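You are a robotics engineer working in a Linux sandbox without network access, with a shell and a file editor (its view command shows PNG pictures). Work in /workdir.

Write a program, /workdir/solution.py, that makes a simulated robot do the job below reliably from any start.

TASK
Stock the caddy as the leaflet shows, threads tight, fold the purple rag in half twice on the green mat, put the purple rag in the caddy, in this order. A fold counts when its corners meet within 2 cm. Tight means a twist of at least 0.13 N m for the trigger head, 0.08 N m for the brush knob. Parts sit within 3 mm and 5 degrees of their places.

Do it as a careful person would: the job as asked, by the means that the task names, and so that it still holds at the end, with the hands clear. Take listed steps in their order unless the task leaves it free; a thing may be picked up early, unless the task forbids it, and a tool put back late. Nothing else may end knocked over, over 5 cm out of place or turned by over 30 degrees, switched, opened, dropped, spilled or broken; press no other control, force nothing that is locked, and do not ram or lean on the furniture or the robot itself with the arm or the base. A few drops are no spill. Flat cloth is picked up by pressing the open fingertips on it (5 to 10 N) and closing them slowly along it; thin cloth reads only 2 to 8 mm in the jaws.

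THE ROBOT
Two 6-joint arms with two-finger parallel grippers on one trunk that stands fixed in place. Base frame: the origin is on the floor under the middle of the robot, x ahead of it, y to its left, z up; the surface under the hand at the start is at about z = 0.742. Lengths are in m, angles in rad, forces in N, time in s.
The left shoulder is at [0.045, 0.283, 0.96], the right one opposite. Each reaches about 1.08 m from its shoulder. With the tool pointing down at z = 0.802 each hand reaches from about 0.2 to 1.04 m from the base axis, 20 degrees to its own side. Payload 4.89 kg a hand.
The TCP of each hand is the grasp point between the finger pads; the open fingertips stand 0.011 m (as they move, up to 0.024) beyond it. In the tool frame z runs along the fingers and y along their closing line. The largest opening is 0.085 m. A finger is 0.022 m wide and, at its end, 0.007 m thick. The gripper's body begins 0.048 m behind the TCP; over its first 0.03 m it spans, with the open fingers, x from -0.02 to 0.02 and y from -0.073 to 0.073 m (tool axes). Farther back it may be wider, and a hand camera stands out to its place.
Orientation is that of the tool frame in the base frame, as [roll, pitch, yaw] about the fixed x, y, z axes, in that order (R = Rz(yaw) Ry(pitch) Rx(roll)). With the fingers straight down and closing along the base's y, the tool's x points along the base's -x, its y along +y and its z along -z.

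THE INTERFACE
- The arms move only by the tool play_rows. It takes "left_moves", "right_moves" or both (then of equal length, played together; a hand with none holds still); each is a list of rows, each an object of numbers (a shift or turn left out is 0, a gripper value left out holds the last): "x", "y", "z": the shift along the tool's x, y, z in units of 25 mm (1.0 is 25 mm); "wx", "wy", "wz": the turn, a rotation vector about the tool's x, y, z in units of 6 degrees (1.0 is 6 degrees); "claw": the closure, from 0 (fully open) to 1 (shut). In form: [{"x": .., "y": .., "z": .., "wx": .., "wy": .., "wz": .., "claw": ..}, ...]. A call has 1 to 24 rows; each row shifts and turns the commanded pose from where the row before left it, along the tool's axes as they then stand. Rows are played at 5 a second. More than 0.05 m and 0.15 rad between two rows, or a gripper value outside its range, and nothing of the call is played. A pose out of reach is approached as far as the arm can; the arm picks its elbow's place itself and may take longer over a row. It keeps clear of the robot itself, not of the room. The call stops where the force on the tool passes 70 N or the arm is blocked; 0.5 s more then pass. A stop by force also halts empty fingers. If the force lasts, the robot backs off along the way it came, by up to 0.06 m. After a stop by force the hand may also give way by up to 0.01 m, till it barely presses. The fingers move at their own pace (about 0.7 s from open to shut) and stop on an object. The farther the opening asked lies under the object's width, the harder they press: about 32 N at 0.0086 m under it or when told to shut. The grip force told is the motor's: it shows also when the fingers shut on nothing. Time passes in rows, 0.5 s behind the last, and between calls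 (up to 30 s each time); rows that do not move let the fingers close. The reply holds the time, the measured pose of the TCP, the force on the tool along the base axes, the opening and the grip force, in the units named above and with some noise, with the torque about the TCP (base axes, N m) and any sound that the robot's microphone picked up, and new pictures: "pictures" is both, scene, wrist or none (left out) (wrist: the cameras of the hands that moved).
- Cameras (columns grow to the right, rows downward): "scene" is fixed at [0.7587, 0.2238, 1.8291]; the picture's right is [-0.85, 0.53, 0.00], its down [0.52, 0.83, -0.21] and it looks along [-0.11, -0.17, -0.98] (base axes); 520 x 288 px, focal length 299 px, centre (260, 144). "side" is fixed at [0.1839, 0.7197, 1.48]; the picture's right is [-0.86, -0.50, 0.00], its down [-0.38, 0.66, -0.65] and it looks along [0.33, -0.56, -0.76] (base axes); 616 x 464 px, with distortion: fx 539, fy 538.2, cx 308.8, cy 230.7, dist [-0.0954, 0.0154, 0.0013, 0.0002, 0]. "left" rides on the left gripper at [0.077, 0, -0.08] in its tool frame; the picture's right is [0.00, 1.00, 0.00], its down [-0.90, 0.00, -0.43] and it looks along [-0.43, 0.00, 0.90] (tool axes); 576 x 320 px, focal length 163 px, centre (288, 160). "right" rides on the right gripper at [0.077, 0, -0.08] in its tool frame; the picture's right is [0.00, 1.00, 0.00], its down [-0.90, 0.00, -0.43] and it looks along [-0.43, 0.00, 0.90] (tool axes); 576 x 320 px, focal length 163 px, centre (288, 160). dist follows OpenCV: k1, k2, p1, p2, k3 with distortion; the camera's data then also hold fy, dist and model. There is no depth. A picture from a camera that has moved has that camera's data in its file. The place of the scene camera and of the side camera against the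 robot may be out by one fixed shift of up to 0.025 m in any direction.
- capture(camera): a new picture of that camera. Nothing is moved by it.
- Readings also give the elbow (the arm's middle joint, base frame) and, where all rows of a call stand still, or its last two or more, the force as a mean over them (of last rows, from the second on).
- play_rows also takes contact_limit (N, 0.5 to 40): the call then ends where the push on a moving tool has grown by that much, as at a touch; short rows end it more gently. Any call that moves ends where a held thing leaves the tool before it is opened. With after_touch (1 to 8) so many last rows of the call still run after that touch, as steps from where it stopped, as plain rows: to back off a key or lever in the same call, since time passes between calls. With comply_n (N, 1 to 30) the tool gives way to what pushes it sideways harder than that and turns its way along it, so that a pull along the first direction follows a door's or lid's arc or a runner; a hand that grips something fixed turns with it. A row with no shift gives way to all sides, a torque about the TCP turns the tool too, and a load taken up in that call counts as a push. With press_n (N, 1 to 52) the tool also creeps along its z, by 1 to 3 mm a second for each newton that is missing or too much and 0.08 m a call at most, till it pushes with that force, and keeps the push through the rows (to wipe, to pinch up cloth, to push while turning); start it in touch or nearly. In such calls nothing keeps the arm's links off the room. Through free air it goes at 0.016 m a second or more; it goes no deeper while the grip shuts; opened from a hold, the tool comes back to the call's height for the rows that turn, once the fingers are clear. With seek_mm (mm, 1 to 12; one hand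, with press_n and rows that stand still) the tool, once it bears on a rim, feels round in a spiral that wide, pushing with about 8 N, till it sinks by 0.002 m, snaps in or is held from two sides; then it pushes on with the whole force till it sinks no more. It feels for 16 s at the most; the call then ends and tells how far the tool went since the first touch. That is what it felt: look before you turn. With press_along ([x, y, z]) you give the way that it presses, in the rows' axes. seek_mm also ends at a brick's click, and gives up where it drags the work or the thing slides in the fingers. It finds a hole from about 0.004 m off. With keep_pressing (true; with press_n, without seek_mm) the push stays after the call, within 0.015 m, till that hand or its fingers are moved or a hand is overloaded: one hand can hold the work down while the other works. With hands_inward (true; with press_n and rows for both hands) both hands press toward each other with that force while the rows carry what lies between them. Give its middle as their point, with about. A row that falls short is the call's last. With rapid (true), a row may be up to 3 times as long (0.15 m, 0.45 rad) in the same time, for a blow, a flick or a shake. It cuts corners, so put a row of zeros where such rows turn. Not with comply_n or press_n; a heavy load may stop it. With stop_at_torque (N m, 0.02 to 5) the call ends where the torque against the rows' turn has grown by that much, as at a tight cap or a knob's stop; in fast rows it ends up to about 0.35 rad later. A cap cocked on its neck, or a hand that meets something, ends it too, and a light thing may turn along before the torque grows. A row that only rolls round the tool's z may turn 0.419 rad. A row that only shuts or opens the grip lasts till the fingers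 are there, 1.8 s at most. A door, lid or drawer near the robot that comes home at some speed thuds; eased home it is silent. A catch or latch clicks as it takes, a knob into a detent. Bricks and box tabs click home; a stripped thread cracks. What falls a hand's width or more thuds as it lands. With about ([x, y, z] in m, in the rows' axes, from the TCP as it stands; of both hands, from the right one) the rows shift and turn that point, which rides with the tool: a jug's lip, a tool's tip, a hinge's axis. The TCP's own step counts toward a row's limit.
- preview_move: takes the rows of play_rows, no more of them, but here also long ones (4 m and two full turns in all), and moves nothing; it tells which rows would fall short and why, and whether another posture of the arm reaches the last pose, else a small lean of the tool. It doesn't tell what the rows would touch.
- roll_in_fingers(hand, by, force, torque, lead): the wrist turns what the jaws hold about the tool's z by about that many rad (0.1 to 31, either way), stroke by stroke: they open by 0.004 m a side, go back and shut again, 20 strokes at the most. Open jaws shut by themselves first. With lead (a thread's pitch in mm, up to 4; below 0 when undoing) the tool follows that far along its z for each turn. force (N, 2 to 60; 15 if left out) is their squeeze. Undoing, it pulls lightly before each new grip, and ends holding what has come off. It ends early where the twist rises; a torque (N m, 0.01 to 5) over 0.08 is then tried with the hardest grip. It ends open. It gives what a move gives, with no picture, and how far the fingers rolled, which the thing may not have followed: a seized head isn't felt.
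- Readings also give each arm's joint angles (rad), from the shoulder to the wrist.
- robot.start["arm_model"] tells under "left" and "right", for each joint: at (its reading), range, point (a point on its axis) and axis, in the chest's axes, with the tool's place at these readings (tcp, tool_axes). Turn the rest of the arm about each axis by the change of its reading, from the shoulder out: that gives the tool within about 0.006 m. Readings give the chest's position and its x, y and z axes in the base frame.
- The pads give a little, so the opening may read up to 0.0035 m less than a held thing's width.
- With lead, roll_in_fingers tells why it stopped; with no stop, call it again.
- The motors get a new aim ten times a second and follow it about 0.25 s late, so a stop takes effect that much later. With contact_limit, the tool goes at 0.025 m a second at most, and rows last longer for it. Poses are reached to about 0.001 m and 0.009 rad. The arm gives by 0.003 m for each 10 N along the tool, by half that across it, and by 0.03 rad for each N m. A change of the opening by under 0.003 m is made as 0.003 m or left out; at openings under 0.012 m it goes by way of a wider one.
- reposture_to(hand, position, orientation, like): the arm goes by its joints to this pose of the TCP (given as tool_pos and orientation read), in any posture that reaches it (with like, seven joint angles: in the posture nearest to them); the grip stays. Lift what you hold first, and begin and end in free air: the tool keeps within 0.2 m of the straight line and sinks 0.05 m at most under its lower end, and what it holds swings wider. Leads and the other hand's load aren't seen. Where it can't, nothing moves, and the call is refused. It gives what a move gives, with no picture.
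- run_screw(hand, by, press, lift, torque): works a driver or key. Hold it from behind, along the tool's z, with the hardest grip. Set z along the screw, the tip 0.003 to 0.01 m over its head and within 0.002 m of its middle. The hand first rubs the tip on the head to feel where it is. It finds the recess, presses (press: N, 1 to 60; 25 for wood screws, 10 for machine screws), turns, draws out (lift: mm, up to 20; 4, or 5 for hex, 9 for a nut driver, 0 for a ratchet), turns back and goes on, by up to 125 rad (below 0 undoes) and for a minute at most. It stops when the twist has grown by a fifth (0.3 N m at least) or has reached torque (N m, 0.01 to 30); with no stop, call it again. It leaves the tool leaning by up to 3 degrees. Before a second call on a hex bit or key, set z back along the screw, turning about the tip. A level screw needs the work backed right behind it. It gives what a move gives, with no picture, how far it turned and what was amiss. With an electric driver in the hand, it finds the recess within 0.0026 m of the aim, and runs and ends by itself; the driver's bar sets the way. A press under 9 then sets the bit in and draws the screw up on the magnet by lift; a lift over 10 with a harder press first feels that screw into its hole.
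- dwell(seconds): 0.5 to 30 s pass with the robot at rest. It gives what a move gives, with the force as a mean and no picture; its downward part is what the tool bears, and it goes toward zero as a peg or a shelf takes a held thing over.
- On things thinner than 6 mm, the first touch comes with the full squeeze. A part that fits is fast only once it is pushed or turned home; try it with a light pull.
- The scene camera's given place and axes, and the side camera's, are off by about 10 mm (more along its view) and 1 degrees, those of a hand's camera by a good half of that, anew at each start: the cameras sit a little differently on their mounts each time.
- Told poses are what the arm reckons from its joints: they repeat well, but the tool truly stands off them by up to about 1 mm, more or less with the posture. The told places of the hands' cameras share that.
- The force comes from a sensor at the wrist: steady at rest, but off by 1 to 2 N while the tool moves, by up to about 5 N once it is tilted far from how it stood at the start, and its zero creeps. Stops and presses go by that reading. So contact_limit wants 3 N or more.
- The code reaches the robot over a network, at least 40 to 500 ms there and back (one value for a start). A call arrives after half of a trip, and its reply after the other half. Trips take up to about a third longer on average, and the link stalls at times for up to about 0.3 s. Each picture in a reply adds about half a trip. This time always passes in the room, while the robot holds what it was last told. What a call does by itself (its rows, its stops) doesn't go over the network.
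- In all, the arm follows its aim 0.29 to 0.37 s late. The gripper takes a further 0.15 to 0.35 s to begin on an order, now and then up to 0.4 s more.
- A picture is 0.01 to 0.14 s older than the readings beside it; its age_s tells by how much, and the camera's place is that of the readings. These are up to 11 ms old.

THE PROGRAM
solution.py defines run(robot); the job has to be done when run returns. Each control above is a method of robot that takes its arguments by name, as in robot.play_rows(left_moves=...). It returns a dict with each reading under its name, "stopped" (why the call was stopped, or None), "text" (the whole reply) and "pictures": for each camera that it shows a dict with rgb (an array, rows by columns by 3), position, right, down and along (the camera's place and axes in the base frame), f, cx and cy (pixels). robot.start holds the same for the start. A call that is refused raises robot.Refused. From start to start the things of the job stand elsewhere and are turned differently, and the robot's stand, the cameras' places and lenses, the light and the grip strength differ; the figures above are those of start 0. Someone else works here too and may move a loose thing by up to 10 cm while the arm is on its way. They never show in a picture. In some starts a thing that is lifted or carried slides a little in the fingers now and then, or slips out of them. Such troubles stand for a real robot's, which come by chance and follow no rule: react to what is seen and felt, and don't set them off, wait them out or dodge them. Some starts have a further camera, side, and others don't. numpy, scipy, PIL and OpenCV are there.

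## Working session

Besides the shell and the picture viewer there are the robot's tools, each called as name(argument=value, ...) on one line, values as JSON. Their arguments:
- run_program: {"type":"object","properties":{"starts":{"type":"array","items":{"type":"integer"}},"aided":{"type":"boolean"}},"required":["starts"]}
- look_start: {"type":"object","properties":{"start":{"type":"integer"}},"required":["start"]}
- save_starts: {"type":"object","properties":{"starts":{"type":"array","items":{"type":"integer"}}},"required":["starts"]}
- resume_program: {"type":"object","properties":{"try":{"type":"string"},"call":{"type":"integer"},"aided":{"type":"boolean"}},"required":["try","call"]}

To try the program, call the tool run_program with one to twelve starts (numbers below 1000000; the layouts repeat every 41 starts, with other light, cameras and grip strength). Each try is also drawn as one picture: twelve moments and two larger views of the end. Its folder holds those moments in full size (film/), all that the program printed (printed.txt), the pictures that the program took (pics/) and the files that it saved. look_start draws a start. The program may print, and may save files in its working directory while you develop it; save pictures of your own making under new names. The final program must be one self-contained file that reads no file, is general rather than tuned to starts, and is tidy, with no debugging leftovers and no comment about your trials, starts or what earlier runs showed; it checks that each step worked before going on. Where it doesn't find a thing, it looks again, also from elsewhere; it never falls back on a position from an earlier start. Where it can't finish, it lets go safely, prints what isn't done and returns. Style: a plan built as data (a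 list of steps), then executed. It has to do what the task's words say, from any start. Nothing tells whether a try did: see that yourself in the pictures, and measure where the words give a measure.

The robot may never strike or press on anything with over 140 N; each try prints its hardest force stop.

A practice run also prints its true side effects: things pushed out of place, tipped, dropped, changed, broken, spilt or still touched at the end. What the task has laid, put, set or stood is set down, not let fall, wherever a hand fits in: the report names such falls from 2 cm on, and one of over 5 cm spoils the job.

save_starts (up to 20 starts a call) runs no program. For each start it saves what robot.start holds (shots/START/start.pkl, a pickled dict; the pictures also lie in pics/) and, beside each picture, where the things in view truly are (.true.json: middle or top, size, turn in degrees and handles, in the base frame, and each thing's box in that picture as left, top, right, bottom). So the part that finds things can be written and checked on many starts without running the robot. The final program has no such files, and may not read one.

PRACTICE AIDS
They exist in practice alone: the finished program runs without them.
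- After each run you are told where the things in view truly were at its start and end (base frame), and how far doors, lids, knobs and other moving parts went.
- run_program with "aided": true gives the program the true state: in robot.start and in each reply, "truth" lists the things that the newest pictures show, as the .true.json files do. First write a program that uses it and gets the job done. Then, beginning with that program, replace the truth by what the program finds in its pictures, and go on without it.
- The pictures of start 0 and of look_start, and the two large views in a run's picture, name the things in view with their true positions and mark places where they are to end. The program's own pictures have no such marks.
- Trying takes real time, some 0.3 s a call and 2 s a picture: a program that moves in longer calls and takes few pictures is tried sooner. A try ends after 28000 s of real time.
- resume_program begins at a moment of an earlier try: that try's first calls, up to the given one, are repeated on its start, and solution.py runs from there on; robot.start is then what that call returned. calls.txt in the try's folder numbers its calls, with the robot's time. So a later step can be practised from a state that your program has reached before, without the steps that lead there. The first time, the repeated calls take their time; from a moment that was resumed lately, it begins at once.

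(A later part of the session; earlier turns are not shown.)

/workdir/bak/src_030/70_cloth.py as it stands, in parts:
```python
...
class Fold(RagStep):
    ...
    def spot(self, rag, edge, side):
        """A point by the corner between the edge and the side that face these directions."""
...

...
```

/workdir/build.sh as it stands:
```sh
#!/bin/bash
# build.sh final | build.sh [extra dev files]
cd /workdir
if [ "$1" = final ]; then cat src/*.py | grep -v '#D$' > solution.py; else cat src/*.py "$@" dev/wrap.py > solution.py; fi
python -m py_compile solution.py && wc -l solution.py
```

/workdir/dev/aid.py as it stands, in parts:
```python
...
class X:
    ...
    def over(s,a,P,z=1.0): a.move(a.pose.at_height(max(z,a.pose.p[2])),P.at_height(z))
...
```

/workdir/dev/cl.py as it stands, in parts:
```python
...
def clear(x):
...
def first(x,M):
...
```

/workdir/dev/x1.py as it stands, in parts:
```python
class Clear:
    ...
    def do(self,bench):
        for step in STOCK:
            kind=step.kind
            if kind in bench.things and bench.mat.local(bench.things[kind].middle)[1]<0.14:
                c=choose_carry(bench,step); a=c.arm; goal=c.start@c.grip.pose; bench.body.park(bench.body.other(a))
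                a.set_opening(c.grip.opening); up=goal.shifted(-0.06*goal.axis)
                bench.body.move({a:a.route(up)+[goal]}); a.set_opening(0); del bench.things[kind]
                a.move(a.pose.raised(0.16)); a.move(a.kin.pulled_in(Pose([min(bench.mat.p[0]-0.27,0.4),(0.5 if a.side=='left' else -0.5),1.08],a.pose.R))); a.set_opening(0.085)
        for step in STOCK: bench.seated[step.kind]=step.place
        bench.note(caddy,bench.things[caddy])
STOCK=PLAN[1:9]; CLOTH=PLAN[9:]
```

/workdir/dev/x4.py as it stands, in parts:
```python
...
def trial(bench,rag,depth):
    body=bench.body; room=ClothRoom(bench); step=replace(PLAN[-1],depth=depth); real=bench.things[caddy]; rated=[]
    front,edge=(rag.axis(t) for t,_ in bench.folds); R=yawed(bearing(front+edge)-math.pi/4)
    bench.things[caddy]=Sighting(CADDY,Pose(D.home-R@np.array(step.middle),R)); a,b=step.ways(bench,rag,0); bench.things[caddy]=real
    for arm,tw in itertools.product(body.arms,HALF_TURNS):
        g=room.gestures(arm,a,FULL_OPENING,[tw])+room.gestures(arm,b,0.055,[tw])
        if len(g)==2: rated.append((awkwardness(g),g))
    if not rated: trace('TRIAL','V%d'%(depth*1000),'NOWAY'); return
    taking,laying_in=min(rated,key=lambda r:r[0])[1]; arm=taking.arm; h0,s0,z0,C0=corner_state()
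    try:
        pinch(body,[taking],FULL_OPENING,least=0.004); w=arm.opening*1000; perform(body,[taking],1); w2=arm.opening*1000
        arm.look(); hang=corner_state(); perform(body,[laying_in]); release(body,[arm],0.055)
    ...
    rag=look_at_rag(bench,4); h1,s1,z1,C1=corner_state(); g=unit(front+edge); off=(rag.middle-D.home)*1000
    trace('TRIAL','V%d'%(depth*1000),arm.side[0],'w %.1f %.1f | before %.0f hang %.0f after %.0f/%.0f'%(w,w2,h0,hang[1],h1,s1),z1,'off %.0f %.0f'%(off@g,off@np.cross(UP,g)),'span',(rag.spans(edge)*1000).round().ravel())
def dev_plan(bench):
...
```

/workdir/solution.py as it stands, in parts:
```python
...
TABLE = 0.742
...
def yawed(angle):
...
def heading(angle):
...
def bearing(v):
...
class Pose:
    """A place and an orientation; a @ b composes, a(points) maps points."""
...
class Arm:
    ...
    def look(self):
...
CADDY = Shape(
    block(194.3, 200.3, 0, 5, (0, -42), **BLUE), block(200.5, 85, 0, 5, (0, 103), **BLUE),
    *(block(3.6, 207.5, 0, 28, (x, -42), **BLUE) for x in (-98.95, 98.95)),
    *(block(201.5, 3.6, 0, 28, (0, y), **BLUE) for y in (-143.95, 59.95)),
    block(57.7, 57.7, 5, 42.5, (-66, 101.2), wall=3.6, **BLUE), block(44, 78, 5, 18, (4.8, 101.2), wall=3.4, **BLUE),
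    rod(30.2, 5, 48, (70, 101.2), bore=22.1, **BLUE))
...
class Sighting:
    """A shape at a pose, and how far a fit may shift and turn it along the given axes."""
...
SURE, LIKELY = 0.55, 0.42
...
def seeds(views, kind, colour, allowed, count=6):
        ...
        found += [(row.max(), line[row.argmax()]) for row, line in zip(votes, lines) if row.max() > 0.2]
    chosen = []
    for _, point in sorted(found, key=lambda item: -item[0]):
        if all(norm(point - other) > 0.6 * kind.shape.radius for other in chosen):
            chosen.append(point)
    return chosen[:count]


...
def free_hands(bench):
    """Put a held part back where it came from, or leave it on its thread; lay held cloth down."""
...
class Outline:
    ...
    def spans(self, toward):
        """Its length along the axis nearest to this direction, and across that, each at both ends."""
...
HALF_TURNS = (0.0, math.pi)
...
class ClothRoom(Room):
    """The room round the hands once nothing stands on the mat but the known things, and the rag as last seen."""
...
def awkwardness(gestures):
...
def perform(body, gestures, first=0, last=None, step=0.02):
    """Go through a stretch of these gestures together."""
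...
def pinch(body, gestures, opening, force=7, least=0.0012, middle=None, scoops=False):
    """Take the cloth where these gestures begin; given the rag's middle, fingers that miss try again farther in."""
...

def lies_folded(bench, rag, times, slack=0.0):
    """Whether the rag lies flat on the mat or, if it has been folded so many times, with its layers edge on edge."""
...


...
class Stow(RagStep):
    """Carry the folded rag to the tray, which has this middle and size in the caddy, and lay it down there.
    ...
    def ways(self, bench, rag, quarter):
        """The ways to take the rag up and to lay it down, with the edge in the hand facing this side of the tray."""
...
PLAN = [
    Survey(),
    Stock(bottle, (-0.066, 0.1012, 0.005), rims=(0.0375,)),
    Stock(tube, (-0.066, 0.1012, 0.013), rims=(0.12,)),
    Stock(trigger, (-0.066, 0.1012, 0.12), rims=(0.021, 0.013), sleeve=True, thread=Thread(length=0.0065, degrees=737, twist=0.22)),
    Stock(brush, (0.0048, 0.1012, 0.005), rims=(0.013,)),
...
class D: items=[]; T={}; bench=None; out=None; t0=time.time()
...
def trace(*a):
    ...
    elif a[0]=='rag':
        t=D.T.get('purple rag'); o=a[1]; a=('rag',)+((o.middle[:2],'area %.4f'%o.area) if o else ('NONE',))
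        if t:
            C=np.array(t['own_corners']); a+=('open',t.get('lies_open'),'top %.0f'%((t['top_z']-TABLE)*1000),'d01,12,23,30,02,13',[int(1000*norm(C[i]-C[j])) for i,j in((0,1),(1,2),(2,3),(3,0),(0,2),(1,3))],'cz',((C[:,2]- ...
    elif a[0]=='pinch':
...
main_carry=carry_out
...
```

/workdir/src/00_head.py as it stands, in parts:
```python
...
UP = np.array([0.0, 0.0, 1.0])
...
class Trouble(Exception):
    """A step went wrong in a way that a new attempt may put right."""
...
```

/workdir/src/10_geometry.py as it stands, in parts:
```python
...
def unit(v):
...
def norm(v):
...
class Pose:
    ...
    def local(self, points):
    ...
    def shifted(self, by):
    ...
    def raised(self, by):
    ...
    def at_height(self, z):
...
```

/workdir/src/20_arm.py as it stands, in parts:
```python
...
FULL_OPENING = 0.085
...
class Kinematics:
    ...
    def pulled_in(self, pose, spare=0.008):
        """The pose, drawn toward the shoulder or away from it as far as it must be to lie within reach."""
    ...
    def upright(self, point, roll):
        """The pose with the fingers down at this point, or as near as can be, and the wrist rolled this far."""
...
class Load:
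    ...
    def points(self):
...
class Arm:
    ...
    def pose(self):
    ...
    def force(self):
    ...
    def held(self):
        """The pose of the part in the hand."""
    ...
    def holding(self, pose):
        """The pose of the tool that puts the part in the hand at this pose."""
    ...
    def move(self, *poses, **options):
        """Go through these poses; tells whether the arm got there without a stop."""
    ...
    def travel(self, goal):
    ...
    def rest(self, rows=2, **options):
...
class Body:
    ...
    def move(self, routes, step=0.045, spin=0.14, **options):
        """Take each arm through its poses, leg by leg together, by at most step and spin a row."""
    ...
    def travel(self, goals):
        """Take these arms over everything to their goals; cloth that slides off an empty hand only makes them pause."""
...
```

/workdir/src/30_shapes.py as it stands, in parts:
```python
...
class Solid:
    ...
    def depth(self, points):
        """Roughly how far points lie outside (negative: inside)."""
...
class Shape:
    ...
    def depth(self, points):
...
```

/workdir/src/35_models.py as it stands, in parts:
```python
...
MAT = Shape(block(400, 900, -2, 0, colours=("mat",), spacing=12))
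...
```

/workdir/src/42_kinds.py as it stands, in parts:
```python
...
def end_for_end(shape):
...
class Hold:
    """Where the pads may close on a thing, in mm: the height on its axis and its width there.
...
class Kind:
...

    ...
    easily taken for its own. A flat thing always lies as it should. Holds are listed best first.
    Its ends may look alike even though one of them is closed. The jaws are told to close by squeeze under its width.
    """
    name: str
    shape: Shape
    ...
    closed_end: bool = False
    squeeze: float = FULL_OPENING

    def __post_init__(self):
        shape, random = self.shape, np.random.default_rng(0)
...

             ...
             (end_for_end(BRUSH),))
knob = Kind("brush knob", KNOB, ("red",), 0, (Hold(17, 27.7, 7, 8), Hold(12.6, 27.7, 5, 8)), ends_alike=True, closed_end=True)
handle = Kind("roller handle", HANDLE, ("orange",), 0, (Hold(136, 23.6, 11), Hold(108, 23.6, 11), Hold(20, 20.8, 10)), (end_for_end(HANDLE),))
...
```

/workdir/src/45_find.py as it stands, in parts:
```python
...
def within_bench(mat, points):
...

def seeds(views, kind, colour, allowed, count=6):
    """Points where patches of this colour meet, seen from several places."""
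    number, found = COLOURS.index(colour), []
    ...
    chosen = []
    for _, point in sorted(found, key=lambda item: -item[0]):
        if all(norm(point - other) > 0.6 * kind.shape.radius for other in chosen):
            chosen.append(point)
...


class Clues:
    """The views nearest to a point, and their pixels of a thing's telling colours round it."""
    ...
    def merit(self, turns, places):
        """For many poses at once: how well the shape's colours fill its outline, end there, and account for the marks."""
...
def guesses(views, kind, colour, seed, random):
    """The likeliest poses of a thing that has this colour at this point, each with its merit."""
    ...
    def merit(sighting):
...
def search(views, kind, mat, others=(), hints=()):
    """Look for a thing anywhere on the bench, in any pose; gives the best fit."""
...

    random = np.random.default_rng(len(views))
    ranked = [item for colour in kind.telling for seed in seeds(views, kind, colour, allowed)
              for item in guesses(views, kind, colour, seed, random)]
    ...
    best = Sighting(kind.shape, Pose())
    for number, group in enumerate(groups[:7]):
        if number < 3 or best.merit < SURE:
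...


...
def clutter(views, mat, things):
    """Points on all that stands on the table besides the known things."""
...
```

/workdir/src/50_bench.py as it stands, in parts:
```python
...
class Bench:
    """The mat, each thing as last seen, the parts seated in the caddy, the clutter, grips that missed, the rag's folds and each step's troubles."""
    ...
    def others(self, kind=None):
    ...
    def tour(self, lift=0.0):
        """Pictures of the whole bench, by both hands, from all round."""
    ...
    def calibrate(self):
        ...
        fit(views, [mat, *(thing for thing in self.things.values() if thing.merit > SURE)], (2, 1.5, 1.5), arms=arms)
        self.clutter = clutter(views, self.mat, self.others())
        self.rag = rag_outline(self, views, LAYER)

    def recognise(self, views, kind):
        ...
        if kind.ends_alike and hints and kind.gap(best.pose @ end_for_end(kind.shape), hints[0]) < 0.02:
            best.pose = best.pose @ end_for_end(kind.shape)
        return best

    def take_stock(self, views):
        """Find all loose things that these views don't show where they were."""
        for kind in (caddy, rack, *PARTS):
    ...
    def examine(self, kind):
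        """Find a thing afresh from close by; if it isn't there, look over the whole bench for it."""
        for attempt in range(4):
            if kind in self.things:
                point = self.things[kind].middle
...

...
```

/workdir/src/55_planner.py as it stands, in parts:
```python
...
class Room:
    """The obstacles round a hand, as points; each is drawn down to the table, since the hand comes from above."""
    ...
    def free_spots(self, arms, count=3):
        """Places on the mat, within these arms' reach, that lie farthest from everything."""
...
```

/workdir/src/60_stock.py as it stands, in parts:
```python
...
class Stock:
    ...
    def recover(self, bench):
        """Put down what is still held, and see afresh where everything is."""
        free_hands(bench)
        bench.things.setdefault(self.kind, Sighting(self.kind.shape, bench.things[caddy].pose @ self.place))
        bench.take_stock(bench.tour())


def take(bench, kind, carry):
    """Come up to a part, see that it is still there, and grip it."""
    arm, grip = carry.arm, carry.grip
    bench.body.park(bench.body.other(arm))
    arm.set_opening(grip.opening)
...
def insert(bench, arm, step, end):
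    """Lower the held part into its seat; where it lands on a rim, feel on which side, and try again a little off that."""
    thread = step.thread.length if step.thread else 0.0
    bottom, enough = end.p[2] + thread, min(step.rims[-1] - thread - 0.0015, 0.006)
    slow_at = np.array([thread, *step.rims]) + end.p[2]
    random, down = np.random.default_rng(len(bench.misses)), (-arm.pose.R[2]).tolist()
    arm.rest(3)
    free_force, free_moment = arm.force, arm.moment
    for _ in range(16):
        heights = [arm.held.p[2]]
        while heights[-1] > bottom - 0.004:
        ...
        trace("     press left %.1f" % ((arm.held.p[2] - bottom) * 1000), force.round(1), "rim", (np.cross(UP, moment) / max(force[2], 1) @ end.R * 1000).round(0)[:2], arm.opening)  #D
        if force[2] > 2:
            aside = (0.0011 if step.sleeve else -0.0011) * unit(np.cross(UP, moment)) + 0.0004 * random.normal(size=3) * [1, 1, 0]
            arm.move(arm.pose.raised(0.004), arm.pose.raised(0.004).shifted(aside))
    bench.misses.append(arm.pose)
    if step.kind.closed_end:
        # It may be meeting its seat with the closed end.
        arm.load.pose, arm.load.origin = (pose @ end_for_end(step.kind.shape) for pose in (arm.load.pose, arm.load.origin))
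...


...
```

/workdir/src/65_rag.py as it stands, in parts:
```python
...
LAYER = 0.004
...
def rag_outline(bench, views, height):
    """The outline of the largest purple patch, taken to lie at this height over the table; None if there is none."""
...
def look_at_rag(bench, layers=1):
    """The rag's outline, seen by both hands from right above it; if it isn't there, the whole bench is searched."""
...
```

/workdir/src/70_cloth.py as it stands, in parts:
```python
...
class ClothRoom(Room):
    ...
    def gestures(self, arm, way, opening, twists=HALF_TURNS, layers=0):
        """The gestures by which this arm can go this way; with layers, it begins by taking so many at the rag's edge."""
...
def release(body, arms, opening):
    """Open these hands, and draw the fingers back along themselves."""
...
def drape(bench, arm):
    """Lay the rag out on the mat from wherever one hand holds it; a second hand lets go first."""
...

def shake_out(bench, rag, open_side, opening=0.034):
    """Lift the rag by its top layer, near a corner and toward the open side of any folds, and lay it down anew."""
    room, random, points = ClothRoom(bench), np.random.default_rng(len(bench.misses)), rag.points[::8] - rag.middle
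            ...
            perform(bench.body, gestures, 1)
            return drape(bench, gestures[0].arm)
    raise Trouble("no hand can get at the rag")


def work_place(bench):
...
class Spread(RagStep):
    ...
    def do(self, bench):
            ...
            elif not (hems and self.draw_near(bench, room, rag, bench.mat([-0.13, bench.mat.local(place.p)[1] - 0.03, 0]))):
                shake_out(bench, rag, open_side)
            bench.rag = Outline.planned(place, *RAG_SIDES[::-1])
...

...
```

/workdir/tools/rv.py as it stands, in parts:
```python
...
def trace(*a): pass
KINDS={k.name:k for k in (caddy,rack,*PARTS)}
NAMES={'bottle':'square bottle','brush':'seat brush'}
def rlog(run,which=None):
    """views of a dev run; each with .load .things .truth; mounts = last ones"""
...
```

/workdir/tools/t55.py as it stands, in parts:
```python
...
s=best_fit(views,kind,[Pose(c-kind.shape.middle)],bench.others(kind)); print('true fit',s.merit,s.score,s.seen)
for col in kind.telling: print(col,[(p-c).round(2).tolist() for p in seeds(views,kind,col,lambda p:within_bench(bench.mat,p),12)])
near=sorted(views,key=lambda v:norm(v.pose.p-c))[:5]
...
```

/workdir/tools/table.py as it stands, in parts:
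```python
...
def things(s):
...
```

View /workdir/view/a.png

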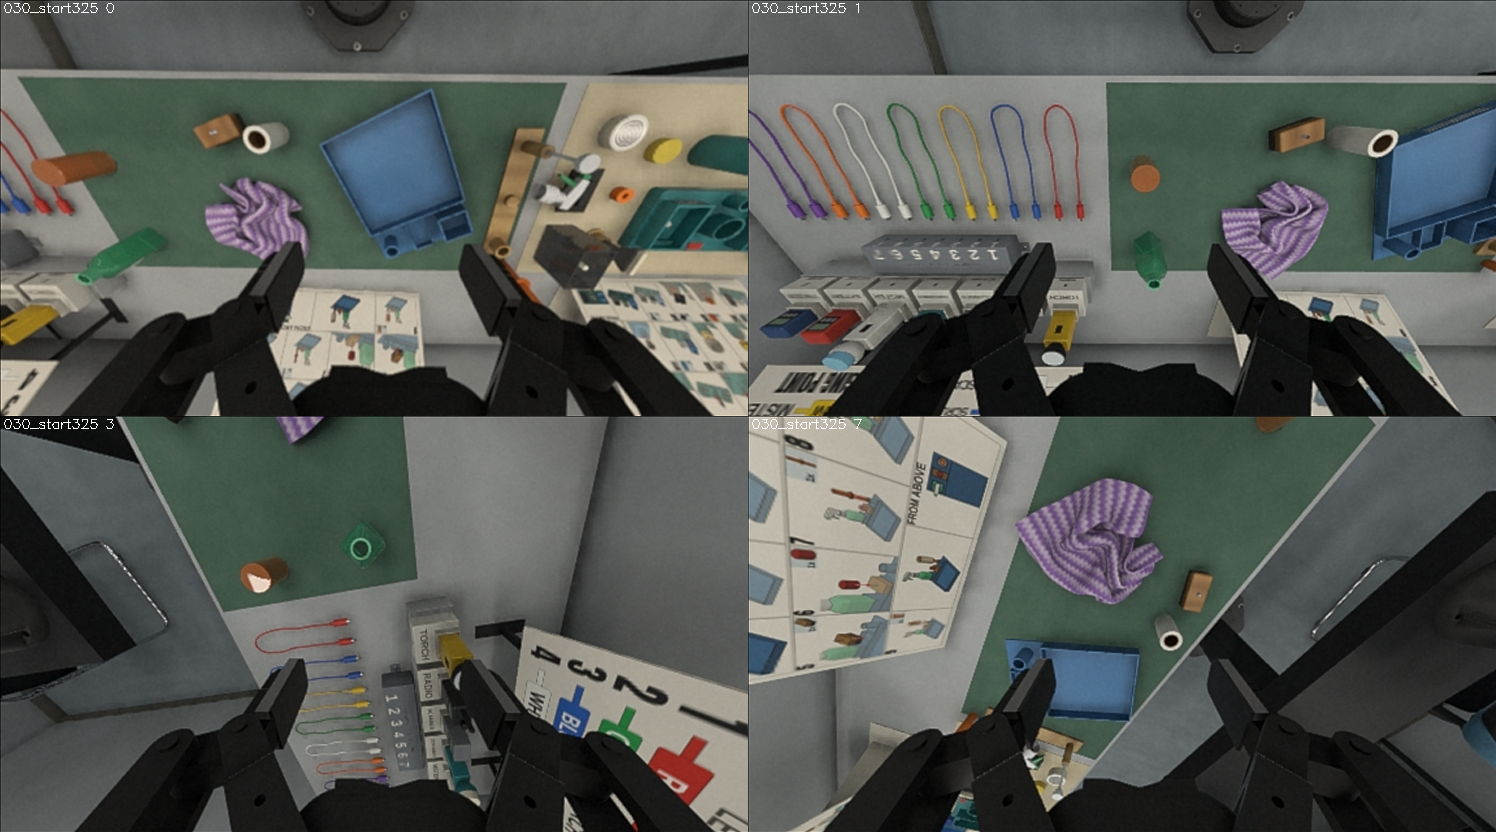

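```bash
cd /workdir; export OMP_NUM_THREADS=1 OPENBLAS_NUM_THREADS=1; cat > tools/ed.py <<'EOF'
def sub(path, old, new):
    s=open(path).read()
    assert s.count(old)==1, (s.count(old), path, old[:60])
    open(path,'w').write(s.replace(old,new))
C,R,B,P,S,K,F,A,M=('src/'+n+'.py' for n in '70_cloth 65_rag 50_bench 55_planner 60_stock 42_kinds 45_find 20_arm 90_main'.split())
EOF
python - <<'EOF'
exec(open('tools/ed.py').read())
sub(C,'''def shake_out(bench, rag, open_side, opening=0.034):
    """Lift the rag by its top layer, near a corner and toward the open side of any folds, and lay it down anew."""''','''def lift_rag(bench, rag, open_side, opening=0.034):
    """Lift the rag by its top layer, near a corner and toward the open side of any folds; gives the arm that holds it."""''')
sub(C,'''            return drape(bench, gestures[0].arm)
    raise Trouble("no hand can get at the rag")

''','''            return gestures[0].arm
    raise Trouble("no hand can get at the rag")


def move_rag_aside(bench):
    """Lift the rag off whatever it hides, and let it down in a heap on the freest spot."""
    arm = lift_rag(bench, look_at_rag(bench), np.zeros(3))
    arm.load.hang = 0.2
    heap = arm.kin.upright(Room(bench).free_spots([arm])[0].p + 0.07 * UP, arm.roll)
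    arm.travel(arm.kin.pulled_in(heap.raised(0.3)))
    arm.move(heap, step=0.02)
    release(bench.body, [arm], 0.035)

''')
sub(C,'shake_out(bench, rag, open_side)','drape(bench, lift_rag(bench, rag, open_side))')
sub(S,'''        """Put down what is still held, and see afresh where everything is."""''','''        """Put down what is still held, and see afresh where everything is; a part that is nowhere may be under the rag."""''')
sub(S,'''        bench.take_stock(bench.tour())
''','''        bench.take_stock(bench.tour())
        if self.kind not in bench.things:
            move_rag_aside(bench)
            views = bench.tour()
            bench.take_stock(views)
            bench.see_the_rest(views)
''')
sub(B,'''        self.clutter = clutter(views, self.mat, self.others())
        self.rag = rag_outline(self, views, LAYER)
''','''        self.see_the_rest(views)

    def see_the_rest(self, views):
        """Note the rag, and all else that stands on the table."""
        self.clutter = clutter(views, self.mat, self.others())
        self.rag = rag_outline(self, views, LAYER)
''')
sub(B,'''            best.pose = best.pose @ end_for_end(kind.shape)
        return best
''','''            best.pose = best.pose @ end_for_end(kind.shape)
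        if best.merit < kind.least_merit:
            best.merit = 0.0
        return best
''')
sub(B,'for attempt in range(4):\n            if kind in self.things:','for attempt in range(3):\n            if kind in self.things:')
sub(K,'''The jaws are told to close by squeeze under its width.
''','''The jaws are told to close by squeeze under its width.
    A plain thing, which many others resemble, counts as found only from a least merit on.
''')
sub(K,'''    squeeze: float = FULL_OPENING
''','''    squeeze: float = FULL_OPENING
    least_merit: float = 0.0
''')
sub(K,'Hold(12.6, 27.7, 5, 8)), ends_alike=True, closed_end=True)','Hold(12.6, 27.7, 5, 8)), ends_alike=True, closed_end=True, least_merit=0.6)')
sub(F,'''def seeds(views, kind, colour, allowed, count=6):
    """Points where patches of this colour meet, seen from several places."""''','''def seeds(views, kind, colour, mat, allowed, count=7):
    """Points where patches of this colour meet, seen from several places; those over the mat come first."""''')
sub(F,'''    for _, point in sorted(found, key=lambda item: -item[0]):
        if all(norm''','''    for _, point in sorted(found, key=lambda item: -item[0] * (1.5 if over_mat(mat, item[1]) else 1.0)):
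        if all(norm''')
sub(F,'''def seeds(''','''def over_mat(mat, point):
    return MAT.depth(mat.local(point) * [1, 1, 0]) < 0.03


def seeds(''')
sub(F,'seeds(views, kind, colour, allowed)','seeds(views, kind, colour, mat, allowed)')
# insert
sub(S,'''    """Lower the held part into its seat; where it lands on a rim, feel on which side, and try again a little off that."""
''','''    """Lower the held part into its seat; where it lands on a rim, feel on which side, and try again a little off that.

    Every third time it feels round the rim in a spiral.
    """
''')
sub(S,'''    arm.rest(3)
    free_force, free_moment = arm.force, arm.moment
    for _ in range(16):
''','''    if norm((arm.held.p - end.p)[:2]) > 0.0004:
        arm.move(arm.holding(end.at_height(arm.held.p[2])))
    arm.rest(3)
    free_force, free_moment = arm.force, arm.moment
    for landing in range(14):
''')
sub(S,'''        if force[2] > 2:
            aside = (0.0011 if step.sleeve else -0.0011) * unit(np.cross(UP, moment)) + 0.0004 * random.normal(size=3) * [1, 1, 0]
            arm.move(arm.pose.raised(0.004), arm.pose.raised(0.004).shifted(aside))
    bench.misses.append(arm.pose)
    if step.kind.closed_end:
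''','''        landed = arm.pose
        if force[2] > 2 and landing % 3 == 1:
            arm.rest(3, press_n=8, press_along=down, seek_mm=5)
            trace("     seek left %.1f" % ((arm.held.p[2] - bottom) * 1000), "at", (end.local(arm.held.p) * 1000).round(1)[:2], arm.force.round(1), bench.body.readings["stopped"], [l for l in bench.body.readings["text"].split("\\n") if "seek" in l or "felt" in l or "touch" in l])  #D
        if arm.held.p[2] - bottom < enough:
            return
        if force[2] > 2 and arm.pose.p[2] > landed.p[2] - 0.003:
            aside = (0.0011 if step.sleeve else -0.0011) * unit(np.cross(UP, moment)) + 0.0004 * random.normal(size=3) * [1, 1, 0]
            arm.move(arm.pose.raised(0.004), landed.raised(0.004).shifted(aside))
    bench.misses.append(arm.pose)
    if step.kind.closed_end and bench.troubles[str(step)]:
''')
EOF
./build.sh
cat > tools/t56.py <<'EOF'
exec(open('tools/rv.py').read().split("if __name__")[0])
import glob
def one(run):
    try: b,V=rlog(run,list(range(11)))
    except Exception as e: return run+' -'
    views=[V[i] for i in range(10)]; bench=Bench(b); bench.mat=V[10].mat; bench.things=V[10].things; out=run
    for name in sys.argv[1].split(','):
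        kind=KINDS[name]; t=V[9].truth.get(NAMES.get(name,name))
        if not t: continue
        s=search(views,kind,bench.mat,[x for k,x in bench.things.items() if k is not kind and k is not roll]); out+=' %s %.2f err %.0f'%(name.split()[-1],s.merit,1000*norm(s.middle-t['centre']))
    return out
from multiprocessing import Pool
for l in Pool(2).map(one,sys.argv[2:],1): print(l)
EOF
time python tools/t56.py "lint roll" 031_start331 030_start299 031_start340 030_start292 030_start312 030_start325; python tools/t56.py "roller handle,trigger head" 030_start312 030_start307 030_start305 030_start320
```

```text
2530 solution.py
031_start331 roll 0.58 err 1
030_start299 roll 0.73 err 2
031_start340 roll 0.43 err 917
030_start292 roll 0.73 err 1
030_start312 roll 0.74 err 0
030_start325 roll 0.72 err 1
030_start312 handle 0.70 err 1 head 0.68 err 2
030_start307 handle 0.67 err 3 head 0.61 err 2
030_start305 handle 0.70 err 1 head 0.60 err 1
030_start320 handle 0.70 err 1 head 0.61 err 1
real	0m35.263s
user	1m6.605s
sys	0m0.698s
```

```bash
cd /workdir; export OMP_NUM_THREADS=1 OPENBLAS_NUM_THREADS=1; sed -i 's/seeds(views,kind,col,lambda/seeds(views,kind,col,bench.mat,lambda/' tools/t55.py; python tools/t55.py 031_start340 "lint roll" | cut -c1-420 & (python tools/t22.py 030_start312:37 030_start307:30 030_start298:10 | cut -c1-420); wait
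```

```text
[ 0.422 -0.419  0.78 ] [-0.1278 -0.4088  0.038 ]
true fit 0.6778163783692024 0.7853961199878315 731
white [[0.36, 0.36, 0.13], [0.03, 0.82, 0.1], [0.33, 0.84, 0.03], [0.34, 0.45, 0.15], [0.31, 0.87, 0.03], [0.36, 0.49, 0.13], [0.36, 0.29, 0.14], [0.02, -0.0, 0.04], [0.35, 0.42, 0.12], [-0.01, -0.02, 0.04], [0.3, 0.87, -0.01], [0.35, 0.33, 0.15]]
amber [[-0.03, 0.07, 0.03], [-0.02, 0.09, 0.02], [-0.02, 0.08, -0.02], [-0.01, 0.05, 0.11], [0.18, 0.86, -0.02], [0.17, 0.93, 0.02], [0.18, 1.0, -0.03], [0.17, 1.0, -0.0], [0.16, 0.91, -0.02], [0.13, 1.02, -0.04], [0.19, 0.97, -0.01], [0.19, 0.93, -0.01]]
wood [[0.08, 0.13, 0.0], [0.06, 0.09, -0.03], [0.22, 0.82, -0.01], [0.16, 0.82, -0.02], [0.05, 0.82, -0.04], [0.02, 0.81, -0.02], [0.14, 0.84, 0.02], [0.01, 0.85, 0.13], [0.08, 0.88, 0.11], [-0.01, -0.01, 0.04], [0.12, 0.84, 0.05], [-0.03, 0.09, 0.03]]
030_start312:37 | head L2.0 r1 6>6 R5.3 r2 43>60 L2.4 r0 0>0 arc5.7 (31s) | brush R3.0 r1 15>15 (1s) | knob R3.9 r0 15>15 arc2.4 (4s) | handle L5.2 r1 16>60 (1s) | roll L1.8 r0 0>0 (6s) | cover L2.1 r0 0>0 (7s)
030_start307:30 | head R4.6 r1 36>60 L2.4 r0 0>0 arc5.7 (15s) | brush L3.2 r1 15>15 (1s) | knob L4.0 r0 15>15 arc2.3 (6s) | handle L2.0 r0 17>15 (6s) | roll L1.8 r0 0>0 (7s) | cover L2.3 r0 15>15 (5s)
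030_start298:10 | bottle R1.7 r0 0>0 (1s) | tube L2.2 r0 0>0 (3s) | head L2.0 r1 4>4 L5.4 r2 42>60 L2.4 r0 0>0 arc5.7 (9s) | brush L3.0 r1 15>15 (1s) | knob R4.7 r0 15>15 arc1.7 (3s) | handle L1.7 r0 0>0 (2s) | roll L2.0 r0 15>15 (4s) | cover R2.3 r0 15>15 (3s)
```

View /workdir/view/a.png

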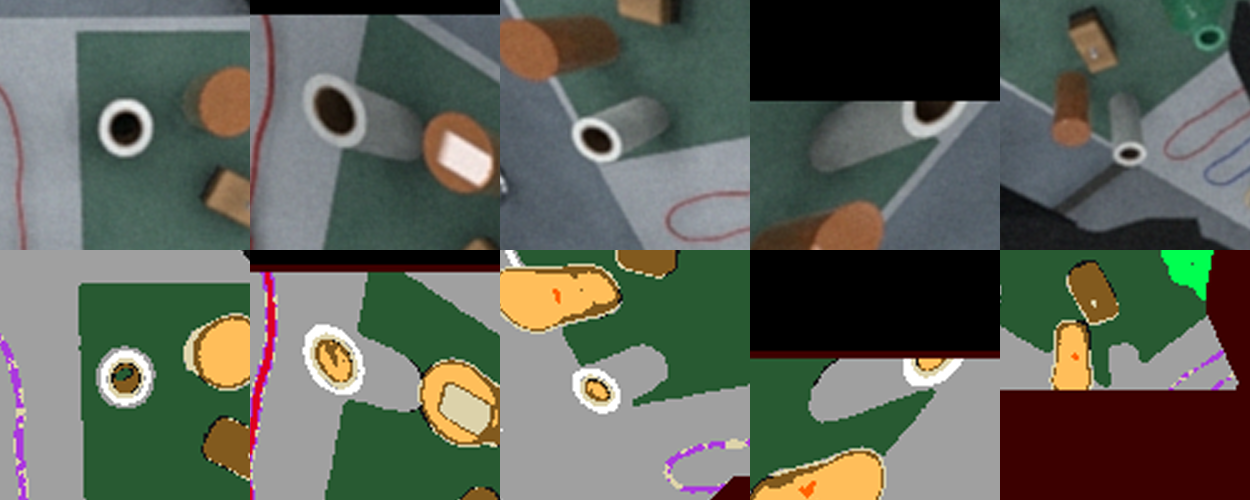

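```bash
cd /workdir; export OMP_NUM_THREADS=1 OPENBLAS_NUM_THREADS=1; python - <<'EOF'
exec(open('tools/ed.py').read())
sub(F,'''def over_mat(mat, point):
    return MAT.depth(mat.local(point) * [1, 1, 0]) < 0.03


''','')
sub(F,'''allowed, count=7):
    """Points where patches of this colour meet, seen from several places; those over the mat come first."""''','''allowed, count=5):
    """Points where patches of this colour meet, seen from several places: the best few over the mat, and as many beside it."""''')
sub(F,'''    chosen = []
    for _, point in sorted(found, key=lambda item: -item[0] * (1.5 if over_mat(mat, item[1]) else 1.0)):
        if all(norm(point - other) > 0.6 * kind.shape.radius for other in chosen):
            chosen.append(point)
    return chosen[:count]
''','''    over, beside = [], []
    for _, point in sorted(found, key=lambda item: -item[0]):
        if all(norm(point - other) > 0.6 * kind.shape.radius for other in over + beside):
            (over if MAT.depth(mat.local(point) * [1, 1, 0]) < 0.03 else beside).append(point)
    return over[:count] + beside[:count]
''')
EOF
./build.sh; time python tools/t56.py "lint roll" 031_start331 030_start299 031_start340 030_start292; python tools/t56.py "roller handle,trigger head" 030_start312 030_start305
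cat > dev/x5.py <<'EOF'


def corner_state():
    C=np.array(D.T['purple rag']['own_corners']); d=C[:,None]-C[None]
    return np.linalg.norm(d[...,:2],axis=2).max()*1000,np.linalg.norm(d,axis=2).max()*1000,np.sort((C[:,2]-TABLE)*1000).round().astype(int).tolist(),C
class VStow(Stow):
    mode='f'
    def sides(self,bench,rag):
        f,e=Stow.sides(self,bench,rag)
        return {'f':[f,e],'e':[e,f],'c':[-f,e]}[self.mode]
def variant(name):
    step=VStow(PLAN[-1].middle,PLAN[-1].size,int(name[1:3])/1000,int(name[4:])/1000); step.mode=name[0]; return step
def trial(bench,rag,name):
    body=bench.body; room=ClothRoom(bench); step=variant(name); real=bench.things[caddy]; rated=[]
    front,edge=step.sides(bench,rag); R=yawed(bearing(front))
    bench.things[caddy]=Sighting(CADDY,Pose(D.home-R@np.array(step.middle),R)); a,b=step.ways(bench,rag,0); bench.things[caddy]=real
    for arm,tw in itertools.product(body.arms,HALF_TURNS):
        g=room.gestures(arm,a,step.opening,[tw],4)+room.gestures(arm,b,0.055,[tw])
        if len(g)==2: rated.append((awkwardness(g),g))
    if not rated: trace('TRIAL',name,'NOWAY'); return
    taking,laying_in=min(rated,key=lambda r:r[0])[1]; arm=taking.arm; h0,s0,z0,C0=corner_state()
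    try:
        pinch(body,[taking],step.opening,force=10,least=0.004,scoops=True); w=arm.opening*1000; perform(body,[taking],1); w2=arm.opening*1000
        arm.look(); hang=corner_state(); perform(body,[laying_in]); release(body,[arm],0.055)
    except Trouble as t:
        trace('TRIAL',name,'LOST',t); arm.load=None; release(body,[arm],0.05); return
    rag=look_at_rag(bench,4); h1,s1,z1,C1=corner_state(); off=(rag.middle-D.home)*1000
    f,e=Stow.sides(step,bench,rag); order=np.argsort(C0[:,2]); rel=lambda C:' '.join('%d,%d'%((C[i]-C[order[0]])@f*1000,(C[i]-C[order[0]])@e*1000) for i in order[1:])
    trace('TRIAL',name,arm.side[0],'w %.1f %.1f | before %.0f hang %.0f after %.0f/%.0f'%(w,w2,h0,hang[1],h1,s1),z1,'off %.0f %.0f'%(off@front,off@edge),'span',(rag.spans(front)*1000).round().ravel(),'|',rel(C0),'>',rel(C1))
def real_stow(bench,name):
    step=variant(name); trace('=====',step,name); ok=globals()['lies_folded']; globals()['lies_folded']=lambda *a,**k:True; h0=corner_state()[0]
    try: step.do(bench)
    finally:
        globals()['lies_folded']=ok
        trace('STOWED',name,'before %.0f after %.0f/%.0f'%(h0,*corner_state()[:2]),corner_state()[2],(bench.things[caddy].pose.local(bench.rag.middle)[:2]*1000).round())
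def cloth_test(bench):
    if main_carry(bench,[Clear()]): return []
    D.n=int(bench.mat.p[0]*1e5)%5; names=['f70i40','f63i40','f78i40','f70i60','e78i40']
    while time.time()-D.t0<1500:
        try:
            bench.troubles.clear()
            if main_carry(bench,CLOTH[:3]): break
            D.home=bench.rag.middle
            for k in range(3):
                rag=look_at_rag(bench,4); D.n+=1
                if corner_state()[0]>24 or not lies_folded(bench,rag,2,0.007) or time.time()-D.t0>1550: break
                trial(bench,rag,names[D.n%5])
            if corner_state()[0]<35: real_stow(bench,'f70i40')
        except Trouble as t:
            trace('TROUBLE',t); free_hands(bench)
    return []
real_insert=insert
def offset_insert(bench,arm,step,end):
    if step.kind in (knob,brush,trigger,cover) and not bench.troubles[str(step)]:
        a=len(D.items)*2.4; end=end.shifted(heading(a)*{knob:0.003,brush:0.004,trigger:0.003,cover:0.003}[step.kind]); trace('OFFSET',round(math.degrees(a))%360)
    return real_insert(bench,arm,step,end)
def dev_plan(bench):
    globals()['CAP']=2000
    if main_carry(bench,[PLAN[0]]): return []
    t=D.T.get('trigger head'); lying=t and t['tilt']>60; hidden=knob not in bench.things
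    trace('MODE',lying,hidden)
    if not (lying or hidden): return cloth_test(bench)
    if not hidden: globals()['insert']=offset_insert
    for step in (STOCK[:5] if hidden else STOCK):
        if main_carry(bench,[step]): free_hands(bench)
    return main_carry(bench,STOCK[5:]+CLOTH) if hidden else []
EOF
python - <<'EOF'
s=open('/workdir/dev/x1.py').read()
s=s.replace("if kind in bench.things and bench.mat.local","if kind in bench.things and bench.things[kind].merit>SURE and bench.mat.local")
open('/workdir/dev/x1.py','w').write(s)
EOF
./build.sh dev/x1.py dev/x5.py; python -m pyflakes solution.py 2>/dev/null | head; python -c "import solution"
```

```text
2526 solution.py
031_start331 roll 0.58 err 1
030_start299 roll 0.73 err 2
031_start340 roll 0.46 err 734
030_start292 roll 0.73 err 1
030_start312 handle 0.70 err 1 head 0.68 err 2
030_start305 handle 0.70 err 1 head 0.60 err 1
2609 solution.py
real	0m30.597s
user	0m58.509s
sys	0m0.466s
```

```bash
cd /workdir; export OMP_NUM_THREADS=1 OPENBLAS_NUM_THREADS=1; cat > tools/t57.py <<'EOF'
exec(open('tools/rv.py').read().split("if __name__")[0])
run,name=sys.argv[1:3]; b,V=rlog(run,list(range(11))); views=[V[i] for i in range(10)]; bench=Bench(b); bench.mat=V[10].mat; bench.things=V[10].things; kind=KINDS[name]
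c=np.array(V[9].truth[NAMES.get(name,name)]['centre']); others=bench.others(kind)
def allowed(points):
    free = within_bench(bench.mat, points)
    for other in others:
        near = free & (np.linalg.norm(points - other.middle, axis=-1) < other.shape.radius)
        free[near] = other.shape.depth(other.pose.local(points[near])) > 0.003
    return free
random=np.random.default_rng(10)
for col in kind.telling:
    for s in seeds(views,kind,col,bench.mat,allowed):
        g=guesses(views,kind,col,s,random); print(col,(s-c).round(2),'%.2f'%g[0][0],(g[0][1](kind.shape.middle)-c).round(3),round(math.degrees(g[0][1].tilt)))
cl=Clues(views,kind,c,1.6*kind.shape.radius); print('true',cl.merit(np.eye(3)[None],(c-kind.shape.middle)[None]))
EOF
python tools/t57.py 031_start340 "lint roll"; grep -n "^ROLL" -A3 src/35_models.py | cut -c1-250
```

```text
white [0.36 0.36 0.13] 0.34 [0.358 0.365 0.133] 47
white [0.03 0.82 0.1 ] 0.35 [0.018 0.842 0.11 ] 44
white [0.33 0.84 0.03] 0.44 [0.327 0.856 0.007] 123
white [0.34 0.45 0.15] 0.35 [0.361 0.475 0.139] 43
white [0.31 0.87 0.03] 0.42 [ 0.298  0.85  -0.003] 118
white [0.37 0.34 0.03] 0.42 [ 0.391  0.356 -0.003] 100
white [ 0.4  0.6 -0. ] 0.44 [ 0.42   0.603 -0.007] 74
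white [0.36 0.51 0.12] 0.29 [0.368 0.499 0.09 ] 124
white [ 0.3  -0.1   0.06] 0.48 [ 0.325 -0.117  0.037] 155
white [0.46 0.46 0.14] 0.27 [0.482 0.487 0.136] 132
amber [-0.03  0.07  0.03] 0.49 [-0.014  0.075  0.006] 14
amber [-0.02  0.09  0.02] 0.50 [-0.015  0.071  0.006] 15
amber [-0.02  0.08 -0.02] 0.45 [-0.015  0.072  0.008] 17
amber [-0.01  0.05  0.11] 0.25 [-0.017  0.062  0.079] 152
amber [ 0.18  0.86 -0.02] 0.36 [ 0.17   0.84  -0.011] 80
amber [0.17 0.93 0.02] 0.33 [ 0.178  0.958 -0.001] 54
amber [ 0.18  1.   -0.03] 0.36 [ 0.16   1.035 -0.015] 82
amber [ 0.17  1.   -0.  ] 0.37 [ 0.154  1.033 -0.011] 87
amber [ 0.16  0.91 -0.02] 0.33 [ 0.174  0.884 -0.005] 108
amber [ 0.18  0.89 -0.02] 0.34 [ 0.182  0.841 -0.009] 74
wood [0.08 0.13 0.  ] 0.44 [ 0.063  0.107 -0.005] 63
wood [ 0.06  0.09 -0.03] 0.46 [ 0.036  0.088 -0.012] 78
wood [ 0.21  0.82 -0.02] 0.40 [ 0.186  0.839 -0.009] 71
wood [ 0.15  0.82 -0.02] 0.40 [ 0.166  0.84  -0.011] 74
wood [0.14 0.84 0.02] 0.34 [0.157 0.848 0.003] 34
wood [0.23 0.89 0.11] 0.25 [0.265 0.884 0.089] 63
wood [0.43 0.46 0.06] 0.45 [0.425 0.475 0.027] 30
wood [0.45 0.56 0.09] 0.36 [0.432 0.554 0.058] 31
wood [ 0.21  1.02 -0.02] 0.33 [ 0.19   0.998 -0.015] 85
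wood [ 0.34 -0.13  0.11] 0.36 [ 0.312 -0.145  0.091] 52
true [0.4232]
23:ROLL = Shape(rod(39.1, 0.3, 75.9, **GREY), rod(26.8, -0.3, 76.5, colours=("amber", "wood")))
24-COVER = Shape(rod(46.1, 0, 76.3, colours=("amber", "orange")))
25-RACK = Shape(block(280, 48, 0, 8, spacing=6, **WOOD), rod(21, 8, 63, (-100, 0), **WOOD), rod(21, 8, 16, **WOOD),
26-             rod(32, 8, 40, (110, 0), bore=22, **WOOD))
```

```bash
cd /workdir; export OMP_NUM_THREADS=1 OPENBLAS_NUM_THREADS=1; python - <<'EOF'
exec(open('tools/ed.py').read())
sub(F,"* [1, 1, 0]) < 0.03 else beside","* [1, 1, 0]) < 0.002 else beside")
sub(F,"groups[:7]","groups[:10]")
EOF
./build.sh; time python tools/t56.py "lint roll" 031_start331 030_start299 031_start340 030_start292; ./build.sh dev/x1.py dev/x5.py; python -c "import solution"
```

```text
2526 solution.py
031_start331 roll 0.58 err 1
030_start299 roll 0.73 err 2
031_start340 roll 0.69 err 2
030_start292 roll 0.73 err 1
2609 solution.py
real	0m29.473s
user	0m55.932s
sys	0m0.375s
```

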